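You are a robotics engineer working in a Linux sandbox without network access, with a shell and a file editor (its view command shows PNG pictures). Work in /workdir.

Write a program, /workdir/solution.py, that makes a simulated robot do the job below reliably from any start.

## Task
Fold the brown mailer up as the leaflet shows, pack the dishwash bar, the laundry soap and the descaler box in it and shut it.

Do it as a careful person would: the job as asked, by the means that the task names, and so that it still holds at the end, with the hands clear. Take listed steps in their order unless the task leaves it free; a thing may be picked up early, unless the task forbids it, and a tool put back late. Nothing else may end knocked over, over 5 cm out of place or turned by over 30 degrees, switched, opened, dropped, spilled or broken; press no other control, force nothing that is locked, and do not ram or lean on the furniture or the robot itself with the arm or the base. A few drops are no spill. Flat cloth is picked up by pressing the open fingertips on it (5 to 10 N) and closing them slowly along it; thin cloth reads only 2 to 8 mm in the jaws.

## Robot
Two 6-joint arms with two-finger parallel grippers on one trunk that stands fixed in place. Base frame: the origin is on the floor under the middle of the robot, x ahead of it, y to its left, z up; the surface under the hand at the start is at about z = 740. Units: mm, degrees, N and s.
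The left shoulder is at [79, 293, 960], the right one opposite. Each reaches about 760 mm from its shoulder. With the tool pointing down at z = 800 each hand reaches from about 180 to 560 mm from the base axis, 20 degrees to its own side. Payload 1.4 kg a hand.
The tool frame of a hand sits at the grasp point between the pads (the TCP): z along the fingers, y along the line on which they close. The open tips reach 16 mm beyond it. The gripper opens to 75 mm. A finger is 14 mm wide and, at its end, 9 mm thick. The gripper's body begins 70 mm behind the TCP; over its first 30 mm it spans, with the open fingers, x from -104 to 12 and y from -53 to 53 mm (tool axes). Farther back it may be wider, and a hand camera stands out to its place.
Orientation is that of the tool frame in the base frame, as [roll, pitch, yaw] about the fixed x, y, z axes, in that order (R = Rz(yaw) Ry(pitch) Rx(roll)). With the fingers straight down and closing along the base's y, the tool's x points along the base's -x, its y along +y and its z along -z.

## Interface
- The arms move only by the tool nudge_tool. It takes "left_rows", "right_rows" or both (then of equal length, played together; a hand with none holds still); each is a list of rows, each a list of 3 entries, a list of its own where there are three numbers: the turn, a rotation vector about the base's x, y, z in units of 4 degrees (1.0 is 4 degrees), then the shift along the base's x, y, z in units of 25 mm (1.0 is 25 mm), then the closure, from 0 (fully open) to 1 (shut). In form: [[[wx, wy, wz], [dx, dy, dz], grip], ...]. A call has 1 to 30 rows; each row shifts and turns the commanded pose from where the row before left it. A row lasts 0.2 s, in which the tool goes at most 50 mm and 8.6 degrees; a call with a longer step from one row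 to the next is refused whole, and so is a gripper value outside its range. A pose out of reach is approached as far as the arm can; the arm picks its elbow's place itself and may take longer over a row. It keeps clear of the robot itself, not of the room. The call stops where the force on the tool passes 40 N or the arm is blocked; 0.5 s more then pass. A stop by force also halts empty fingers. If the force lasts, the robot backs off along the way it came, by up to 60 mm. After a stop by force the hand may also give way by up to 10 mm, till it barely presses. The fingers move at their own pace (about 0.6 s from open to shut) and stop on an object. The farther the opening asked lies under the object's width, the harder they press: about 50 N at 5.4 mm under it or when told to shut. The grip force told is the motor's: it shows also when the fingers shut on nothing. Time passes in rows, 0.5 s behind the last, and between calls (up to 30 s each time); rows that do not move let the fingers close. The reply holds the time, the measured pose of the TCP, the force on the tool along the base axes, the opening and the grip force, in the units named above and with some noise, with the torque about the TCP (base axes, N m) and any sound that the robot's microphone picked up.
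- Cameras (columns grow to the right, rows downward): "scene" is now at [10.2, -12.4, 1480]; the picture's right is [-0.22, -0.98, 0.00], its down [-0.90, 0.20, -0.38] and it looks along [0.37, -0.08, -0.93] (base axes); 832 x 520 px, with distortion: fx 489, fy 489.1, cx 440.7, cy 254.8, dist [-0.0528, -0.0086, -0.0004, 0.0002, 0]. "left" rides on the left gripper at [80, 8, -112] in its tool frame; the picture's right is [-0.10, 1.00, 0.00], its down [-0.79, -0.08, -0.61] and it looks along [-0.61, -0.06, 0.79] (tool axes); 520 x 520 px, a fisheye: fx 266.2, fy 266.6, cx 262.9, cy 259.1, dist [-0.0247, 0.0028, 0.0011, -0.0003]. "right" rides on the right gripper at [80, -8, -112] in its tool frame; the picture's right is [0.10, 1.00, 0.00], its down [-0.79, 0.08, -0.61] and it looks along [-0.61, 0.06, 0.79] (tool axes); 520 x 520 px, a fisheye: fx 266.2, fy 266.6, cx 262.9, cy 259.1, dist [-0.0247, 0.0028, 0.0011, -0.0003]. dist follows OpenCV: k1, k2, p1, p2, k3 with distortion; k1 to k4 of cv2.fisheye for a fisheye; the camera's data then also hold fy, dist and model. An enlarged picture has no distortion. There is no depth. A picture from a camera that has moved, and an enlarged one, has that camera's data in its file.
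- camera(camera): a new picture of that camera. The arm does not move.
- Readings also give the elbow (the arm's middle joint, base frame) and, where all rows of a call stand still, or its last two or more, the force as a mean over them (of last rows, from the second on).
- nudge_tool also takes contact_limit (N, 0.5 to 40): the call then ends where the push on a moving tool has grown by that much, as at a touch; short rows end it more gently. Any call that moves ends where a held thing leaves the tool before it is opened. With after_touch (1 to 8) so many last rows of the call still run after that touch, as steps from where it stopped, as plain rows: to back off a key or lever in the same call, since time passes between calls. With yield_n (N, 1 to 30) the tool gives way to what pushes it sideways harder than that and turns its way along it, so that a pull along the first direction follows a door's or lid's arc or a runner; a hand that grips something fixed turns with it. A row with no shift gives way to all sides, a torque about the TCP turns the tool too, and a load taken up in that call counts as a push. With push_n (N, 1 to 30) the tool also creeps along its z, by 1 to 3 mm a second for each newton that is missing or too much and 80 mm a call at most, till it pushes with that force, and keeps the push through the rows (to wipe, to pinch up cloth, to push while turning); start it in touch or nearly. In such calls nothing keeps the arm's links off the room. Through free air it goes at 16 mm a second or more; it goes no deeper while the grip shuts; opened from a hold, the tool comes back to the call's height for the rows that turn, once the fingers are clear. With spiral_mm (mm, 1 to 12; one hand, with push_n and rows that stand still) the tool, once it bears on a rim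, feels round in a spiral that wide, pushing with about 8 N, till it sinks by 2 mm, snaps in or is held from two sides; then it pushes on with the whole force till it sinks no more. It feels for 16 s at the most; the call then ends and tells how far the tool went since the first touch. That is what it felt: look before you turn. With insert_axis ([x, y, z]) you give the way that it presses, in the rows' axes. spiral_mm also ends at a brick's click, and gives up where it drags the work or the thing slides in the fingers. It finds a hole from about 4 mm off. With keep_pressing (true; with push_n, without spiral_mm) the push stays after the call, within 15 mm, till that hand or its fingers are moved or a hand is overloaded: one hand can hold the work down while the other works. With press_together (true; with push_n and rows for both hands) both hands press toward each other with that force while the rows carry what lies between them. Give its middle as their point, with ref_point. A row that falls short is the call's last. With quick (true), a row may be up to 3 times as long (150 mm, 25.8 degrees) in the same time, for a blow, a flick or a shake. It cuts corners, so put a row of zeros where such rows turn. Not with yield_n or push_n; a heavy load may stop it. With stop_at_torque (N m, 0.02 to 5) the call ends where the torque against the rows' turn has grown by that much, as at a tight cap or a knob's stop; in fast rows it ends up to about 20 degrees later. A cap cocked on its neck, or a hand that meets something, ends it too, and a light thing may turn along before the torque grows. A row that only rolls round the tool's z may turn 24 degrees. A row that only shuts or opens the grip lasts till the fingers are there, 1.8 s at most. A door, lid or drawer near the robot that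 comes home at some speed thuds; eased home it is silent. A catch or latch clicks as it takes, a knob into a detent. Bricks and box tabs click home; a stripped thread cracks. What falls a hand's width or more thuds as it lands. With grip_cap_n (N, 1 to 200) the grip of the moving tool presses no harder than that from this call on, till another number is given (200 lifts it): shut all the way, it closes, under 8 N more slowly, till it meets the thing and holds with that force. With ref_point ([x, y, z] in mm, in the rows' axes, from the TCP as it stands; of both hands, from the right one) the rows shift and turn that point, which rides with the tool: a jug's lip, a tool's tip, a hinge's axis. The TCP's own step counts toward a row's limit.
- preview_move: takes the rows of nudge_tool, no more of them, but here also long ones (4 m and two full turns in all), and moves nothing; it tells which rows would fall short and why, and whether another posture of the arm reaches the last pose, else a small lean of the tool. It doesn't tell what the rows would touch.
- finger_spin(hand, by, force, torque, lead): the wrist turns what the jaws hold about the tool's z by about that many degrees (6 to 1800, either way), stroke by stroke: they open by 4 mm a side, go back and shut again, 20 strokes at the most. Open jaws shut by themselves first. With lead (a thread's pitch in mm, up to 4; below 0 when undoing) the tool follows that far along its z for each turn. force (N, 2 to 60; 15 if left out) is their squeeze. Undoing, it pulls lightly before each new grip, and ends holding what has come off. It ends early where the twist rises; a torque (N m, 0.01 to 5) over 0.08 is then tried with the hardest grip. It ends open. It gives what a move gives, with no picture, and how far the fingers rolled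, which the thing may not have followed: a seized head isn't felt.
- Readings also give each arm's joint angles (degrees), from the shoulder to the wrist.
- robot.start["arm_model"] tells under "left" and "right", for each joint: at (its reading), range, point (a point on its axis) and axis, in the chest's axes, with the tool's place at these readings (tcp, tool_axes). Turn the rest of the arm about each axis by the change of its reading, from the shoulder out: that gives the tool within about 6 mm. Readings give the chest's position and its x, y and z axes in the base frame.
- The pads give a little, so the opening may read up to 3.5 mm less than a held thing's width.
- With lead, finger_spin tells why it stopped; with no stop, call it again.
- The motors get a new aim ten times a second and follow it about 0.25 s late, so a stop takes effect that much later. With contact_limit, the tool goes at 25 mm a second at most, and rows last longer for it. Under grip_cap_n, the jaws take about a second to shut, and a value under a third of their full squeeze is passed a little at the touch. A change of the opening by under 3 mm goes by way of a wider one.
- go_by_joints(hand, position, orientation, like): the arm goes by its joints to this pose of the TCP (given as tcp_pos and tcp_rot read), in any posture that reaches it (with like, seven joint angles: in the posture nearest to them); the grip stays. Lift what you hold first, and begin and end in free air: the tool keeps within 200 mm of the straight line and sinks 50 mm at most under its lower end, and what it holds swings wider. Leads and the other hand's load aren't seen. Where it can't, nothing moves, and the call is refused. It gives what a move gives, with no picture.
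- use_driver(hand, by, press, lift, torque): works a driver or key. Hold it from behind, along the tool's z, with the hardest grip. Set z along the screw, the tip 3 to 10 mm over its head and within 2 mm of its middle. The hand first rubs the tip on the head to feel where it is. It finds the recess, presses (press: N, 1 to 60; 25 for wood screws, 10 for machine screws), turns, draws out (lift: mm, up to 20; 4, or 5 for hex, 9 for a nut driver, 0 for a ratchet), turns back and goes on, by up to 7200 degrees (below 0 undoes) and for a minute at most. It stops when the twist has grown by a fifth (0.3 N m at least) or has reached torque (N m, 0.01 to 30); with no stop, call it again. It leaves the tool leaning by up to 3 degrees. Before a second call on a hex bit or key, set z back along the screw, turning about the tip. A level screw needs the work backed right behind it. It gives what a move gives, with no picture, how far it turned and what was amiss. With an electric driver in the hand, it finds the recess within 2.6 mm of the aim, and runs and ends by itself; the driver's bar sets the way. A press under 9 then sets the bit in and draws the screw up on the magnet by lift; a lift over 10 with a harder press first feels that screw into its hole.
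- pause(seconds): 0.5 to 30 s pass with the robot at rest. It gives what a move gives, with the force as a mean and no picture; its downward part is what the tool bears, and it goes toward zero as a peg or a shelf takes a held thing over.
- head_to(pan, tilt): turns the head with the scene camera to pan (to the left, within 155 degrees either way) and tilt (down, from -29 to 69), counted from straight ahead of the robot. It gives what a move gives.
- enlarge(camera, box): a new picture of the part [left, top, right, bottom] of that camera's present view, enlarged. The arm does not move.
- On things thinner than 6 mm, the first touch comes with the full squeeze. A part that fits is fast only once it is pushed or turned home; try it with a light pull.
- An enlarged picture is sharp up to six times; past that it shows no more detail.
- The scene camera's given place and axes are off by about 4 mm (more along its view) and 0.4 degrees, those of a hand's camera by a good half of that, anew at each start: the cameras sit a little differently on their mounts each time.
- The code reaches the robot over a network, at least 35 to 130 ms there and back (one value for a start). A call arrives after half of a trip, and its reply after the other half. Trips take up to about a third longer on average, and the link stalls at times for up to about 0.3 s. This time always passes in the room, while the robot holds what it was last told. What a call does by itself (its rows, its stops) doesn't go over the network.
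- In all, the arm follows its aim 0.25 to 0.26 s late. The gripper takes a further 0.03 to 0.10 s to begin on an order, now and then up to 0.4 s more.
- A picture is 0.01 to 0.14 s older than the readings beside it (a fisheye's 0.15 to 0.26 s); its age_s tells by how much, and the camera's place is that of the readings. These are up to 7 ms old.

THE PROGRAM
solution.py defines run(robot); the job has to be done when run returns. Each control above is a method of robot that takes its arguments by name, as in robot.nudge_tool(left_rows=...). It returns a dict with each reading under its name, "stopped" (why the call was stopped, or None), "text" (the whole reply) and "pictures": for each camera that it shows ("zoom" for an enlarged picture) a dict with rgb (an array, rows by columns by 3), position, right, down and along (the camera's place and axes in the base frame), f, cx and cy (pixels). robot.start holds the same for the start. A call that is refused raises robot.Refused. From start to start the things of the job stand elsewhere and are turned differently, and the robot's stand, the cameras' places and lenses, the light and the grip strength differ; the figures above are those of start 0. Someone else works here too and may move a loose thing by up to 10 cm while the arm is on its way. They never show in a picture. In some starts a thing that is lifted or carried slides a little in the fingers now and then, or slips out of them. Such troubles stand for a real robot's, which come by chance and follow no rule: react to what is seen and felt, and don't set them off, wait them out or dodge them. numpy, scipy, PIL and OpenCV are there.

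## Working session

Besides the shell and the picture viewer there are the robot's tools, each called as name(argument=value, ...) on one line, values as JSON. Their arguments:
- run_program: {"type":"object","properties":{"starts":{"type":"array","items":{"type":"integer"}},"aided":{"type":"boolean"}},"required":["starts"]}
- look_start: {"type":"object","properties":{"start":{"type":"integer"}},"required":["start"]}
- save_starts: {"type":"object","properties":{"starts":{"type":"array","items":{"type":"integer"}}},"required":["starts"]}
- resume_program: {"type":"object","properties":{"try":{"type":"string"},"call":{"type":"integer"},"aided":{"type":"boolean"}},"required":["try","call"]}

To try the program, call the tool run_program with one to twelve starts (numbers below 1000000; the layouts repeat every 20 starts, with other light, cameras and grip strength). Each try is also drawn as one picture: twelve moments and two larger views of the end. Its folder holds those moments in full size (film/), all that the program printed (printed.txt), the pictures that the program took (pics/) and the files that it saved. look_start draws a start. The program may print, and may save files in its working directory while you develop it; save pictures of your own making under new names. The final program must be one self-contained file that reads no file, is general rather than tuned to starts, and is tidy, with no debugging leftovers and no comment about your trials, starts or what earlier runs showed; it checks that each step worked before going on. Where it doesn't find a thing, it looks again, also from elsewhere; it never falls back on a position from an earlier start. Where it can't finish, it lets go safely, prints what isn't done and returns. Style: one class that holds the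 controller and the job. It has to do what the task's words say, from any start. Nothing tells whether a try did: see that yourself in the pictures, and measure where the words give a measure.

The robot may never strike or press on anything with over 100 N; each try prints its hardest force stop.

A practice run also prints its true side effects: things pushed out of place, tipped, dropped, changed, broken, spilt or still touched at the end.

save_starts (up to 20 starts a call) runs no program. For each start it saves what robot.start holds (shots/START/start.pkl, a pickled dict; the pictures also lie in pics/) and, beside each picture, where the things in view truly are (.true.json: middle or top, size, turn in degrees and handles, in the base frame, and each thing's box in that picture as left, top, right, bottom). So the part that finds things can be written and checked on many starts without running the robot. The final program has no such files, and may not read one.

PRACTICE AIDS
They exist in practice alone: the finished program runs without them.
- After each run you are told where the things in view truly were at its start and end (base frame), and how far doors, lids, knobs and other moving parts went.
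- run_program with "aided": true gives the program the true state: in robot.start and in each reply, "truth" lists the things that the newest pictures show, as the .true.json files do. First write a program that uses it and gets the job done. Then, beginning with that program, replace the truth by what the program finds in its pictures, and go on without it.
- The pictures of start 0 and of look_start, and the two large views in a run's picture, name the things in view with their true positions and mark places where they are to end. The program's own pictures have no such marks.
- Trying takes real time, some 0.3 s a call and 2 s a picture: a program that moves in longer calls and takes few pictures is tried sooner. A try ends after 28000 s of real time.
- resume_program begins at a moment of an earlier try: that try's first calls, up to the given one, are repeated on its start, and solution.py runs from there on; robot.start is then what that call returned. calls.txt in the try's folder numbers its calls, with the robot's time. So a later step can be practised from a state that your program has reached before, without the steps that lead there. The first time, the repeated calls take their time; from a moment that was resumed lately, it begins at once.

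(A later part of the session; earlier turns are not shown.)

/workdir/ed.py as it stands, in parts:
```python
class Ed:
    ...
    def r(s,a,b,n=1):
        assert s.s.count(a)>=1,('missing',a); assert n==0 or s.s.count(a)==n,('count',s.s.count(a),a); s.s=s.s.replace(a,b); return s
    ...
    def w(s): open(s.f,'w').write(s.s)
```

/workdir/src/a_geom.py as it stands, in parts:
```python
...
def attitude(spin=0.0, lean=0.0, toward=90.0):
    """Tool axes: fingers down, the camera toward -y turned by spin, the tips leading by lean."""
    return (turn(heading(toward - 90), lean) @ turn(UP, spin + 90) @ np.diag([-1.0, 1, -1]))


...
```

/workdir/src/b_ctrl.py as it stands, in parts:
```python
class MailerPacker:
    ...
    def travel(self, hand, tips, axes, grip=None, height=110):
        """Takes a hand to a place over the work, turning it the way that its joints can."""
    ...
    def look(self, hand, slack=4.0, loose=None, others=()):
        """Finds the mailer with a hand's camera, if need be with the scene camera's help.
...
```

```bash
cd /workdir; cat src/d_pack.py src/e_main.py src/dev.py dev/x1.py build.py
```

```text
    # Packing

    def local(self, place):
        """A point of the base frame in the mailer's frame."""
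        axes, origin = self.mailer_pose()
        return axes.T @ (place - origin)

    def seek_products(self):
        """Finds all products with the scene camera, if need be from several sides and with the left hand's."""
        self.park(*HANDS)
        missing = list(PRODUCTS)

        def seek(camera):
            view = self.view_of(camera)
            for name in missing[:]:
                found = find_product(view, name, (450, 50), 420)
                if found:
                    self.products[name] = found
                    missing.remove(name)

        seek("scene")
        for pan, tilt in ((25, 56), (5, 66), (-35, 56)):
            if missing:
                self.reading = self.robot.head_to(pan=pan, tilt=tilt)
                seek("scene")
                self.reading = self.robot.head_to(pan=-8, tilt=60)
        for x in (0, -150, -300):
            if missing:
                place = np.array([x, -20, 160.0])
                self.travel("left", place, self.leaning("left", [place], attitude()), 0.0, 160)
                seek("left")
        if missing:
            raise RuntimeError(f"the {missing[0]} is not found")

    def in_box(self, name):
        return (np.abs(self.local(self.products[name][0])[:2]) < [85, 50]).all()

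    def product_hold(self, name):
        """How to take a product: the tips' place, the tool's axes, its lean along the product and across it."""
        place, angle = self.products[name]
        tips = self.local(place) * [1, 1, 0] + 7.5 * UP
        off_robot = turn(self.mailer_pose()[0][1], np.interp(place[0], [230, 260], [12, 0]))
        holds = []
        for spin in angle - self.state[20] + np.array([-90, 90]):
            for lean in (18, 28, 38):
                axes = off_robot @ attitude(spin, lean, spin + 90)
                try:
                    extra = self.lean_for("left", [(tips, axes), (tips + 45 * UP, axes)], heading(spin))
                except RuntimeError:
                    continue
                tilt = np.linalg.norm(turn_vector(extra))
                toward_shelf = place[1] > 230 and (self.mailer_pose()[0] @ axes[:, 0])[1] > 0.5
                holds.append((tilt + lean / 4 + 6 * toward_shelf, extra @ axes, lean, tilt))
        if not holds:
            raise RuntimeError(f"the {name} is out of reach")
        return (tips, *min(holds, key=lambda hold: hold[0])[1:])

    def gaps(self, name):
        """The direction across a product, and the room for a finger behind it and ahead of it."""
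        place, angle = self.products[name]
        across, steps = heading(angle + 90), np.arange(61.0)
        room = np.full(2, steps[-1])
        for other in set(PRODUCTS) - {name}:
            middle, turned = self.products[other]
            for side, sense in enumerate((-1, 1)):
                lane = (place - middle + np.outer(sense * (steps + PRODUCTS[name][1] / 2), across)
                        + np.outer([-18, 0, 18], heading(angle))[:, None])
                taken = (np.abs(lane @ turn(UP, turned))[..., :2] < np.array(PRODUCTS[other][:2]) / 2).all(2).any(0)
                room[side] = np.min(steps[taken], initial=room[side])
        return self.mailer_pose()[0].T @ across, room

    def shift_needed(self, name):
        """How a product has to be slid before it can be grasped: off its neighbour, or nearer."""
        tips, _, _, tilt = self.product_hold(name)
        across, (behind, ahead) = self.gaps(name)
        if min(behind, ahead) < 18:
            return across * np.clip((ahead - behind) / 2, -20, 20)
        if tilt > 11:
            sense = np.sign(across @ self.from_shoulder("left", tips))
            return -sense * across * np.clip((behind if sense > 0 else ahead) - 20, 0, 50)
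        return np.zeros(3)

    def slide_product(self, name, shift):
        """Slides a product under the shut fingertips, pressing so lightly that its tray stays."""
        tips, axes, _, _ = self.product_hold(name)
        top = tips + 13 * UP
        self.go("left", (top + 30 * UP, axes, 1.0), (top + 12 * UP, axes), step=25)
        top[2] = self.touch_down("left", top, axes, 9)
        force = 2 * shift / np.linalg.norm(shift) - 5 * UP
        self.go("left", Way(top, axes, force=-5 * UP), Way(top + shift, axes, force=force), step=10); self.note('slid', 'left')
        self.go("left", self.where("left"), (top + shift + 35 * UP, axes), step=25)
        self.products[name] = (self.products[name][0] + self.mailer_pose()[0] @ shift, self.products[name][1])

    def take_product(self, name):
        """Picks a product up across its width."""
        self.frame, misses = {}, 0
        for _ in range(8):
            tips, axes, lean, tilt = self.product_hold(name)
            over = tips + (45 + tilt) * UP
            self.travel("left", over, self.leaning("left", [over], axes), 0.0,
                        130 if np.linalg.norm(self.where("left")[0] - tips) > 130 else 45)
            before, view = self.products[name][0], self.view_of("left")
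            found = {other: find_product(view, other, place, 150) for other, (place, _) in self.products.items()}
            self.products.update({other: seen for other, seen in found.items() if seen}); self.note('seen %s %d %s' % (found[name], tilt, self.gaps(name)[1]), 'left')
            if found[name] is None:
                self.seek_products()
                continue
            if np.linalg.norm(found[name][0] - before) > 20:
                continue
            shift = self.shift_needed(name)
            if np.linalg.norm(shift) > 4:
                self.slide_product(name, shift)
                continue
            if self.close_on(name):
                return
            misses += 1
            if misses > 2:
                break
        raise RuntimeError(f"the {name} could not be taken")

    def close_on(self, name):
        """Lowers the fingers on both sides of a product and lifts it; False if it does not come along."""
        tips, axes, lean, _ = self.product_hold(name)
        across, room = self.gaps(name)
        play = np.clip((room - 10) / 2, 3, 11)
        tips, grip = tips + across * (play[1] - play[0]) / 2, 1 - (PRODUCTS[name][1] + play.sum()) / 75
        self.follow("left", [Way(tips + 22 * UP, axes, grip)], near=3)
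        tips[:2] = self.aimed("left")[:2]
        tips[2] += 33 * abs(axes[2, 1])
        self.go("left", (tips + 4 * UP, axes), step=12)
        height = self.touch_down("left", tips - 4 * UP, axes, 8)
        if height < tips[2] + 7:
            tips[2] = height + 2.5 - 10 * abs(axes[2, 1])
            self.go("left", (tips, axes))
            self.go("left", (tips, axes, 1.0), grip_cap_n=30); self.note('took', 'left')
            self.go("left", (tips + 40 * UP, axes), step=20)
            if self.holds(name):
                self.carried = (name, lean)
                return True
            self.go("left", (tips + 20 * UP, axes), (tips + 20 * UP, axes, grip), grip_cap_n=200)
        self.go("left", (tips + 45 * UP, axes))
        return False

    def holds(self, name):
        return abs(self.reading["left_gripper_width"] - PRODUCTS[name][1]) < 6

    def free_slot(self, name):
        """The place across the box, as far right as may be, that leaves a finger room beside the other products."""
        slots = np.arange(SLOTS[0], SLOTS[1] - 1, -1.0)
        room = np.full(len(slots), FINGER_ROOM)
        for other in filter(self.in_box, set(PRODUCTS) - {name}):
            place, angle = self.products[other]
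            span = np.abs(heading(angle - self.state[20])[:2]) @ PRODUCTS[other][:2]
            room = np.minimum(room, np.abs(slots - self.local(place)[0]) - (span + PRODUCTS[name][1]) / 2)
        return slots[room.argmax()]

    def lay_in(self):
        """Lays the carried product in the box, the hand leaning away from the nearer side wall."""
        name, lean = self.carried
        x = self.free_slot(name)
        axes = turn([0, 1, 0], -x / 6) @ attitude(0, lean)
        spot = np.array([x, -3, 6 + abs(x) / 16])
        self.travel("left", spot + 95 * UP, axes, None, 110)
        self.look("left", slack=40); self.note('over', 'left')
        if not self.holds(name):
            raise RuntimeError(f"the {name} has slipped out of the jaws")
        self.follow("left", [Way(spot + 62 * UP, axes)], near=2.5)
        spot[:2] = self.aimed("left")[:2]
        self.go("left", (spot + 14 * UP, axes), step=18)
        spot[2] = self.touch_down("left", spot + 4 * UP, axes, 18) + 1.5
        self.go("left", (spot, axes), (spot + [max(0, -58 - x), 0, 0], axes), step=12); self.note('down', 'left')
        self.release()

    def release(self):
        self.go("left", (*self.where("left"), 1 - (PRODUCTS[self.carried[0]][1] + 5) / 75), grip_cap_n=200)
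        self.carried = None
        self.rise("left", 110)

    def put_back(self):
        """Sets the carried product down where it was taken from."""
        tips, axes, _, _ = self.product_hold(self.carried[0])
        self.travel("left", tips + 20 * UP, axes, None, 130)
        self.touch_down("left", tips + 4 * UP, axes, 18)
        self.release()

    def pack(self):
        """Lays the loose products in the box, those that are easy to get at first, until all are seen in it."""
        for _ in range(6):
            if not (self.carried and self.holds(self.carried[0])):
                self.seek_products(); self.note('lie ' + ' '.join(I([*self.local(p)[:2], (a - self.state[20]) % 180]) for p, a in self.products.values()))
                loose = [name for name in PRODUCTS if not self.in_box(name)]
                if not loose:
                    return
                self.take_product(min(loose, key=lambda name: (self.product_hold(name)[3] > 11, self.gaps(name)[1].min() < 18)))
            self.lay_in()
        raise RuntimeError("the products do not stay in the box")

    # Shutting

    def hold_front_wall(self, x, lean=20):
        """Grasps the front wall with the left hand; gives the tips' place and the tool's axes."""
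        def place(angle):
            return hinge("front", x, {})[0] + 44 * swing(np.array([0, -1, 0]), UP, angle)[0]

        axes = self.leaning("left", [place(80), place(80) + 60 * UP], attitude(-90, lean, 0))
        self.travel("left", place(80) + 55 * UP, axes, 0.4)
        self.look("left", loose={"front": 6})
        axes = turn([1, 0, 0], 90 - self.angles["front"]) @ axes
        return self.grasp("left", place(self.angles["front"]), axes, "front wall"), axes

    def raise_lid(self):
        """Swings the lid up and forward with a finger under its right edge."""
        self.go("left", Way(*self.hold_front_wall(-30), None, -8 * UP))
        axes = attitude(0, 50, 180)

        def way(angle, x=76, force=2.0):
            root, out, up = hinge("lid", x, self.angles)
            direction, onward = swing(out, up, angle)
            return Way(root + 95 * direction - 9 * onward, axes, 1.0, force * onward)

        first = self.angles["lid"] - 20
        self.travel("right", way(first, 150).tips + 60 * UP, axes, 1.0, 150)
        self.look("right", loose={"lid": 8})
        self.go("right", way(first, 150, 0), way(first, 76, 0), step=25); self.note('under', 'right')
        self.go("right", *map(way, np.linspace(first, 14, 8)[1:]), step=25); self.note('lid', 'right')
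        self.reading = self.robot.pause(seconds=5)
        self.go("right", *(way(a, 76, 0) for a in (-10, -30)), way(-30, 150, 0), step=25); self.note('rest', 'right')
        self.let_go("left")
        self.angles["lid"] = -3.0

    def on_tuck(self, lid, tuck, x, depth, outside=0.0):
        """A point that far from the tuck's crease and outside it, and the tuck's axes, at these angles."""
        axes, origin = panel_frames({**self.angles, "lid": lid, "tuck": tuck})["tuck"]
        return origin + axes @ [x, 258.5 + depth, -outside], axes

    def bend_tuck(self):
        """Grasps the upright tuck and tilts it well past square, while the left hand holds the box."""
        def way(lid, tuck, grip=None, depth=32, push=0.0):
            tips, axes = self.on_tuck(lid, tuck, 64, depth)
            return Way(tips, axes @ turn([1, 0, 0], -90) @ attitude(90, -9, 0), grip, push * swing(heading(90), UP, -lid)[0])

        self.go("left", Way(*self.hold_front_wall(-62, 45), None, np.array([0, -2, -8])))
        self.travel("right", *way(self.angles["lid"], 12, 0.3, 70)[:3], 258)
        self.look("right", loose={"lid": 6, "tuck": 6})
        self.grasp("right", *way(self.angles["lid"], 5)[:2], "tuck")
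        for lid, tuck in ((-8, 25), (-14, 50), (-22, 75), (-30, 100), (-40, 120)):
            self.go("right", way(lid, tuck, push=3), step=20); self.note('bend', 'right')
        self.reading = self.robot.pause(seconds=4)
        self.go("right", way(-25, 100), way(-10, 80), way(2, 68), step=20); self.note('bent', 'right')
        self.go("right", way(2, 68, 0.6), way(-5, 64, 0.6, 85), way(0, 30, 0.6, 90)); self.note('left', 'right')
        self.park("right")
        self.let_go("left")
        self.angles.update({"lid": -10.0, "tuck": 66.0})

    def tuck_in(self):
        """Steers the tuck, and with it the lid, behind the front wall with the nearer finger."""
        tool = turn([0, 1, 0], -20) @ attitude(-90, 24, 90)

        def way(lid, tuck, outside=1.5, force=0.0):
            point, axes = self.on_tuck(lid, tuck, 0, 35, outside)
            return pad_way(point, tool, heading(90), 55, force * axes[:, 2])

        lid, tuck = self.angles["lid"], self.angles["tuck"]
        tool = self.lean_for("left", [way(lid, tuck, 30), way(66, 106)], np.array([1, 0, 0])) @ tool
        self.travel("left", *way(lid, tuck, 30)[:3], 250)
        self.look("left", loose={"lid": 6, "tuck": 6})
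        lid, tuck = self.angles["lid"], self.angles["tuck"]
        self.go("left", way(lid, tuck, 12), way(lid, tuck), step=15); self.note('on', 'left')
        shares = np.linspace(0.1, 1, 10)
        ways = [way(lid + share * (48 - lid), tuck + share**0.5 * (86 - tuck), force=1.5) for share in shares]
        self.follow("left", ways, 2, 15, 4, (0, 1, 1))
        stop, axes = np.array([0, 72, 0.0]), turn([0, 1, 0], 28) @ attitude(90, 17, 270)
        self.travel("right", stop + [0, 16, 80], axes, 1.0, 150)
        self.go("right", (stop + [0, 14, 14], axes), (stop + 12 * UP, axes), step=25)
        stop[2] = self.touch_down("right", stop, axes)
        self.go("right", Way(stop, axes, None, np.array([0, -4, -12])), step=12); self.note('stop', 'right')
        ways = [way(lid, tuck, force=3) for lid, tuck in ((51, 95), (55, 103), (60, 109), (65, 111), (70, 109), (75, 105))]
        self.follow("left", ways, 1, 10, 2.5, (0, 1, 1))

    def shut_lid(self):
        """Puts the tuck in and, before that can spring out, presses the lid home with the farther finger."""
        def way(lid, above=2.0, force=0.0):
            axes, origin = panel_frames({**self.angles, "lid": lid})["lid"]
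            tool = turn([0, 1, 0], -20) @ attitude(-90, np.interp(lid, [77, 91], [22, 8]), 90)
            return pad_way(origin + axes @ [0, 210, -above], tool, heading(-90), 75, force * (axes[:, 2] - 0.3 * heading(90)))

        if self.angles["lid"] < 69:
            self.tuck_in()
        else:
            self.travel("left", *way(self.angles["lid"], 20)[:3], 150)
            self.look("left")
        self.go("left", way(77, 2, 6), way(81, 2, 6), step=10); self.note('shut', 'left')
        tips, axes = self.where("right")
        if tips[2] < 50:
            self.go("right", (tips - 130 * axes[:, 2], axes), ([190, 90, 165], axes))
        for lid, force in ((88, 6), (94, 8), (95, 13)):
            self.go("left", way(lid, 2, force), step=10); self.note('shut', 'left')
        self.press("left", 15, 6, np.array([0, -0.3, -1]))
        self.reading = self.robot.pause(seconds=10); self.note('shut', 'left')
        self.rise("left", 110); self.note('free', 'left')
        self.angles.update({"lid": 94.0, "tuck": 86.0})

    # The job

    def steps(self):
        """The steps in their order: what each does, how, the crease angles it aims at, and the least that will do."""
        steps = [(f"crease the {hand} wing", partial(self.crease_wing, hand), {f"{hand} wing": 92}, 65)
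                 for hand in HANDS[::-1]]
        steps += [("fold up the back wall", self.raise_back_wall, {"back": 78, "lid": -78}, 68),
                  ("start the front wall", self.start_front_wall, {"front": 27}, 17),
                  ("fold up the front wall", self.raise_front_wall, {"front": 88}, 80)]
        steps += [(f"fold in the {hand} {end} ear", partial(self.fold_ear, hand, end), {f"{hand} {end} ear": 92}, 84)
                  for hand in HANDS for end in ("front", "back")]
        for hand, stand, finish in (("right", self.stand_first_side, self.finish_first_side),
                                    ("left", self.stand_second_side, self.finish_second_side)):
            steps += [(f"fold up the {hand} wall", stand, {f"{hand} outer": 42}, 28),
                      (f"roll and lock the {hand} wall", finish, {f"{hand} outer": 90, f"{hand} top": 85, f"{hand} inner": 95}, None)]
        steps += [("pack the products", self.pack, {}, None),
                  ("raise the lid", self.raise_lid, {"lid": -5}, -20),
                  ("fold the tuck", self.bend_tuck, {"tuck": 68}, 55),
                  ("shut the lid", self.shut_lid, {"lid": 94, "tuck": 86}, 87)]
        return steps

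    def attempt(self, step, goal, least):
        """Does a step, and again if need be, until the first crease of its goal is seen at the least angle.

        A step without such an angle has to get through its own checks.
        """
        for _ in range(4):
            before, trouble = {name: self.angles.get(name, 0.0) for name in goal}, None
            try:
                step()
            except (RuntimeError, self.robot.Refused) as error:
                trouble = error; self.note('! %s' % error, *HANDS)
                self.get_clear()
            if "tuck" in goal:
                self.inspect_lid()
            else:
                self.inspect(*({name: before[name] + share * (goal[name] - before[name]) for name in goal}
                               for share in (0, 0.33, 0.67, 1) if goal))
            if trouble is None if least is None else self.angles.get(next(iter(goal)), 0.0) >= least:
                return
        raise RuntimeError(trouble or "the card does not stay folded")

    def give_up(self):
        """Leaves nothing in the hands and takes them out of the work, as far as they can still move."""
        for action in ([self.put_back] if self.carried else []) + [self.get_clear, partial(self.park, *HANDS)]:
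            try:
                action()
            except (RuntimeError, self.robot.Refused) as trouble:
                print(f"While letting go: {trouble}.")

    def do_job(self):
        left_to_do = self.steps()
        try:
            self.get_ready()
            while left_to_do:
                self.attempt(*left_to_do[0][1:])
                del left_to_do[0]
        except (RuntimeError, self.robot.Refused) as trouble:
            print(f"Stopped because {trouble}. Not done: {', '.join(step[0] for step in left_to_do)}.")
            self.give_up()
        else:
            print("The mailer is folded, packed and shut.")
    def note(self,*a): pass
import pickle, base64, zlib
np.set_printoptions(precision=1,suppress=True,linewidth=220)
I=lambda v: ','.join(str(int(round(x))) for x in v)
class Spy:
    def __init__(s,robot,n0=0): s.r=robot; s.n=n0; s.start=robot.start; s.Refused=robot.Refused; s.truth={}; s.log=[]; s.eat(robot.start)
    def eat(s,r):
        for t in r.get('truth',[]): s.truth[t['name']]=dict(t,n=s.n)
    def __getattr__(s,k):
        def f(**kw):
            r=getattr(s.r,k)(**kw); s.n+=1; s.eat(r); s.log.append((s.n,k,{a:b for a,b in r.items() if a not in('pictures','arm_model')}))
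            if r.get('stopped'): open('notes.txt','a').write(f"STOP {s.n} {r['stopped'][:200]}\n"); print('(stop',s.n,'slid' if 'left the tool' in r['stopped'] else r['stopped'][11:50],end=') ')
            for l in r['text'].split('\n'):
                if 'out of reach' in l: print('(SHORT',s.n,l[:5],l[l.find('(row'):][:90],end=') ')
                if 'sound' in l.lower() or 'click' in l or 'thud' in l: print('(',s.n,l[:60],end=') ')
            return r
        return f
def draw(view,pose,angles,fit=None,k=1.5):
    im=cv2.resize(np.asarray(view['rgb']),None,fx=k,fy=k,interpolation=cv2.INTER_CUBIC); F=panel_frames(angles)
    for n,(V,_,_) in RIMS.items():
        r,o=F[n]; u=(project(view,(V@r.T+o)@pose[0].T+pose[1])+.5)*k-.5
        cv2.polylines(im,[np.round(np.clip(u,-4000,4000)*8).astype(np.int32)],True,(0,255,255),1,cv2.LINE_AA,3)
    if fit:
        for p,g,l in zip(fit['pixels'],fit['good'],fit['lit']):
            if l: cv2.circle(im,tuple(np.round((p+.5)*k-.5).astype(int).tolist()),1,(0,0,255) if g else (255,0,0),-1)
    return im
KEEP=('state','covariance','angles','aim','grip','frame','mount','tip_shift')
class Dev(MailerPacker):
    def __init__(s,robot,saved=None):
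        if saved is None: super().__init__(Spy(robot)); return
        D=pickle.loads(zlib.decompress(base64.b64decode(saved))); s.robot=Spy(robot,D.pop('n')); s.reading=D.pop('reading'); s.robot.start=dict(robot.start,arm_model=D.pop('arm_model')); s.__dict__.update(dict(settled=set(),carried=None),**D)
    def mark(s,name):
        D={k:v for k,v in s.__dict__.items() if k not in('robot','reading')}; D.update(n=s.robot.n,arm_model=s.robot.start['arm_model'],reading={k:v for k,v in s.reading.items() if k not in('pictures','truth','text')})
        open(f'mark_{name}.txt','w').write(f'{s.robot.n} '+base64.b64encode(zlib.compress(pickle.dumps(D))).decode()); s.summary(name)
    def summary(s,name):
        T=s.true_angles(); keys={'wr':['right wing'],'wl':['left wing'],'z':['back','lid'],'start':['front'],'front':['front'],'lfe':['left front ear'],'lbe':['left back ear'],'rfe':['right front ear'],'rbe':['right back ear','back','front'],'stood':['right outer','front'],'right':['right top','right inner'],'second':['left outer'],'left':['left top','left inner'],'lid':['lid'],'tuck':['tuck'],'tucked':['lid'],'shut':['lid','back']}.get(name,[])
        print(f'[{name}',s.robot.n,*['%.0f/%.0f'%(s.angles.get(k,0),T.get(k,-1)) for k in keys],end='] ' if s.hush else ']\n'); open('notes.txt','a').write(f'MARK {name} {s.robot.n} {s.tr(True)}\n')
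    last={}; tag=''

    def tr(s,full=False):
        T=s.robot.truth; M=T.get('brown mailer',{}); now={''.join(w[0] for w in n.split()[2:]):round(t['now']) for n,t in T.items() if 'now' in t}
        now['M']=(*map(round,M.get('centre',[0,0])[:2]),round(M.get('yaw',0)),M.get('tilt'))
        A=' '.join(f'{k}={v}'.replace(', ',',') for k,v in now.items() if (v if full else v!=s.last.get(k,0))); s.last=now
        return A
    quiet=()
    def note(s,tag,*hands):
        if tag[0]=='!': print('\n',s.robot.n,s.tag,tag); tag=tag[:20]
        if tag.split()[0] in s.quiet or s.hush:
            open('notes.txt','a').write(' '.join(map(str,s.line(tag,hands)))+'\n'); return
        print(*s.line(tag,hands))
    hush=False
    def line(s,tag,hands):
        return (s.robot.n,tag,*[f"{h[0]}:{I(s.where(h)[0])} lag{I(s.lag(h))} F{I(s.mailer_pose()[0].T@s.reading[h+'_contact_force'])} w{s.reading[h+'_gripper_width']}" for h in hands],s.tr())
    cheat=False
    def true_angles(s):
        N={'front':'front wall','back':'back wall','lid':'lid','tuck':'tuck flap'}
        for h in HANDS: N.update({f'{h} back ear':f'{h} back ear',f'{h} front ear':f'{h} front ear',f'{h} wing':f'{h} lid wing',f'{h} outer':f'{h} outer wall',f'{h} top':f'{h} wall top',f'{h} inner':f'{h} inner wall'})
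        return {k:s.a(v) for k,v in N.items() if s.a(v) is not None}
    def absorb(s,camera,view,slack,loose=None,others=()):
        if s.cheat: s.angles.update(s.true_angles()); loose={n:1. for n in s.angles}
        p=s.mailer_pose(); A=dict(s.angles); f=super().absorb(camera,view,slack,loose,others)
        pickle.dump(({k:v for k,v in view.items() if k not in('light','brown','red','busy','black','grey')},p,A,f,s.true_angles(),s.robot.truth.get('brown mailer')),open(f'v{s.robot.n:03d}.pkl','wb'))
        if f is None: print('(nofit',s.robot.n,camera[0],end=') '); cv2.imwrite(f'f{s.robot.n:03d}.jpg',draw(view,p,A)[...,::-1]); return f
        cv2.imwrite(f'f{s.robot.n:03d}.jpg',draw(view,f['pose'],f['angles'],f)[...,::-1])
        print(file=open('notes.txt','a') if 'look' in s.quiet else None,*('  look',s.robot.n,camera,f['found'],'%.2f'%f['share'],'M',I(s.state[18:]),' '.join(''.join(w[0] for w in n.split())+'=%.0f'%a for n,a in s.angles.items() if a)))
        return f
    def touch_down(s,hand,place,axes,depth=15.):
        z=super().touch_down(hand,place,axes,depth)
        if 'touch' not in s.quiet: print('  touch',hand,np.array(place,float),'%.1f'%(z-place[2]),'lean %.0f'%np.degrees(np.arccos(-axes[2,2])),'Fz',s.reading[hand+'_contact_force'][2])
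        return z
    def find_fingertips(s,hand,view):
        r=super().find_fingertips(hand,view)
        if not r: print('(notips',hand,end=') ')
        return r
    def shot(s,P=(0,0,40),half=200):
        v=s.view_of('scene'); R,t=s.mailer_pose(); c=R@np.array(P,float)+t
        s.enlarged('scene',v,[c+[0,half,0],c-[0,half,0]],0)
    def send(s,poses,step=45.,restarts=4,moving=None,**o):
        r=super().send(poses,step,restarts,moving,**o); W={}
        for h in HANDS:
            R,t=s.frame.get(h) or s.mailer_pose(); a,p=s.offset_pose(h,s.aim[h],1); W[h]=(s.where(h)[0],R.T@(p+a@TIP-t))
        s.robot.log[-1][2]['where']=W; return r
    def inspect(s,*o):
        super().inspect(*o); T=s.true_angles(); bad={n:(round(a),round(T[n])) for n,a in s.angles.items() if abs(a-T.get(n,a))>4 and not(a>70 and n[-3:] in('top','ner','ear') and abs(a-T[n])<15)}
        if bad: open('notes.txt','a').write(f'inspect {s.robot.n} seen/true {bad}\n')
    def a(s,n): return s.robot.truth.get('brown mailer '+n,{}).get('now')
    def done(s): pickle.dump(s.robot.log,open('log.pkl','wb'))
STEPS='wr wl z start front lfe lbe rfe rbe stood right second left packed lid tuck shut'.split()
import sys
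LOUD=ARGS.get('loud','').split(','); LAST=ARGS.get('last','shut')
def main(d):
    d.quiet=('look','touch'); d.hush=True
    if not d.key: d.get_ready(); d.mark('ready')
    if 'back' in d.settled: d.angles['back']=87.
    at=d.key.split(':')[1] if d.key else 'ready'
    for tag,step in list(zip(STEPS,d.steps()))[STEPS.index(at)+1 if at!='ready' else 0:STEPS.index(LAST)+1]:
        d.hush=tag not in LOUD; d.tag=tag
        d.attempt(*step[1:]); d.mark(tag)
import sys,glob,os
# build.py experiment [run:mark ...]
s=''.join(open(f).read() for f in sorted(glob.glob('src/[a-x]_*.py')))+open('src/dev.py').read()
saved={}
ARGS=dict(a.split('=') for a in sys.argv[2:] if '=' in a)
for a in sys.argv[2:]:
    if '=' in a: continue
    r,m=a.split(':'); run=sorted(glob.glob(f'runs/{r}*'))[0]; n,b=open(f'{run}/mark_{m}.txt').read().split(); saved[a]=b; print('resume',os.path.basename(run),n)
s+=f'\nSAVED={saved!r}\nARGS={ARGS!r}\n'+open(f'dev/{sys.argv[1]}.py').read()+'''
def run(robot):
    key=None
    if SAVED:
        def off(k):
            r=pickle.loads(zlib.decompress(base64.b64decode(SAVED[k])))['reading']
            return abs(r['t']-robot.start['t'])+sum(np.abs(np.array(r[h+'_tcp_pos'])-robot.start[h+'_tcp_pos']).sum() for h in HANDS)
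        key=min(SAVED,key=off)
    d=Dev(robot,SAVED.get(key)); d.key=key
    try: main(d)
    except RuntimeError as e: print('GAVE UP',e); d.note('end',*HANDS)
    finally: d.done()
'''
open('solution.py','w').write(s); compile(s,'s','exec')
```

```bash
cd /workdir; cat > tmp/e.py <<'E'
from ed import Ed
Ed('src/b_ctrl.py').r('''            seen = self.look(hand, 60, {"lid": 8, "tuck": 8}, others)
''','''            seen = self.look(hand, 60, {"lid": 8, "tuck": 8}, others)
            if seen and self.angles["lid"] > 69:      # a small gap shows only from low down
                self.travel(hand, np.array([185 * s, 0, 115.0]), attitude(90 * s, 15, 90 + 90 * s))
                seen = self.look(hand, 4, {"lid": 6}, others[:2])
''').w()
Ed('src/e_main.py').r('{"lid": 94, "tuck": 86}, 87)','{"lid": 94, "tuck": 86}, 86)').w()
E
PYTHONPATH=. python3 tmp/e.py; python3 build.py x1; sed -n 265,282p src/c_job.py; cat ed.py; ls runs | tail -8
```

```text
        self.go("right", *map(way, np.linspace(angle, 86, 6), (-2, -2, -2, -1, 0, 0), (-6, -3, -1, 0, 0, 0)), step=15); self.note('rest %d'%angle,'right')
        self.angles.update({"back": 78.0, "lid": -78.0, "left back ear": -12.0, "right back ear": -12.0})
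        self.leave_wing(8)

    def drag_to_work_place(self):
        """Drags the blank by its wing to where the hands have room at its front and sides."""
        target = self.clear_of_tray(*WORK_PLACE, 5)
        for _ in range(3):
            x, y, yaw = target - self.state[self.SLOT["mailer"]]
            if abs(x) < 14 and abs(y) < 18 and abs(yaw) < 7:
                return
            tips, axes = self.take_wing()
            shift = self.mailer_pose()[0].T @ [x, y, 0]
            ends = [(turn(UP, yaw * f) @ tips + shift * f - 3 * UP, turn(UP, yaw * f) @ axes) for f in (0.33, 0.67, 1)]
            self.go("right", *ends, step=25)
            self.go("right", (2 * ends[-1][0] - self.where("right")[0] + 3 * UP, ends[-1][1]))
            self.state[self.SLOT["mailer"]], self.frame = target, {}; self.note('carry','right')
            self.leave_wing(12)
class Ed:
    def __init__(s,f): s.f=f; s.s=open(f).read()
    def r(s,a,b,n=1):
        assert s.s.count(a)>=1,('missing',a); assert n==0 or s.s.count(a)==n,('count',s.s.count(a),a); s.s=s.s.replace(a,b); return s
    def cut(s,a,b,new):
        i=s.s.index(a); j=s.s.index(b,i) if b else len(s.s); s.s=s.s[:i]+new+s.s[j:]; return s
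    def w(s): open(s.f,'w').write(s.s)
118_start3
118_start9
119_start11
119_start15
119_start16
119_start17
119_start18
119_start9
```

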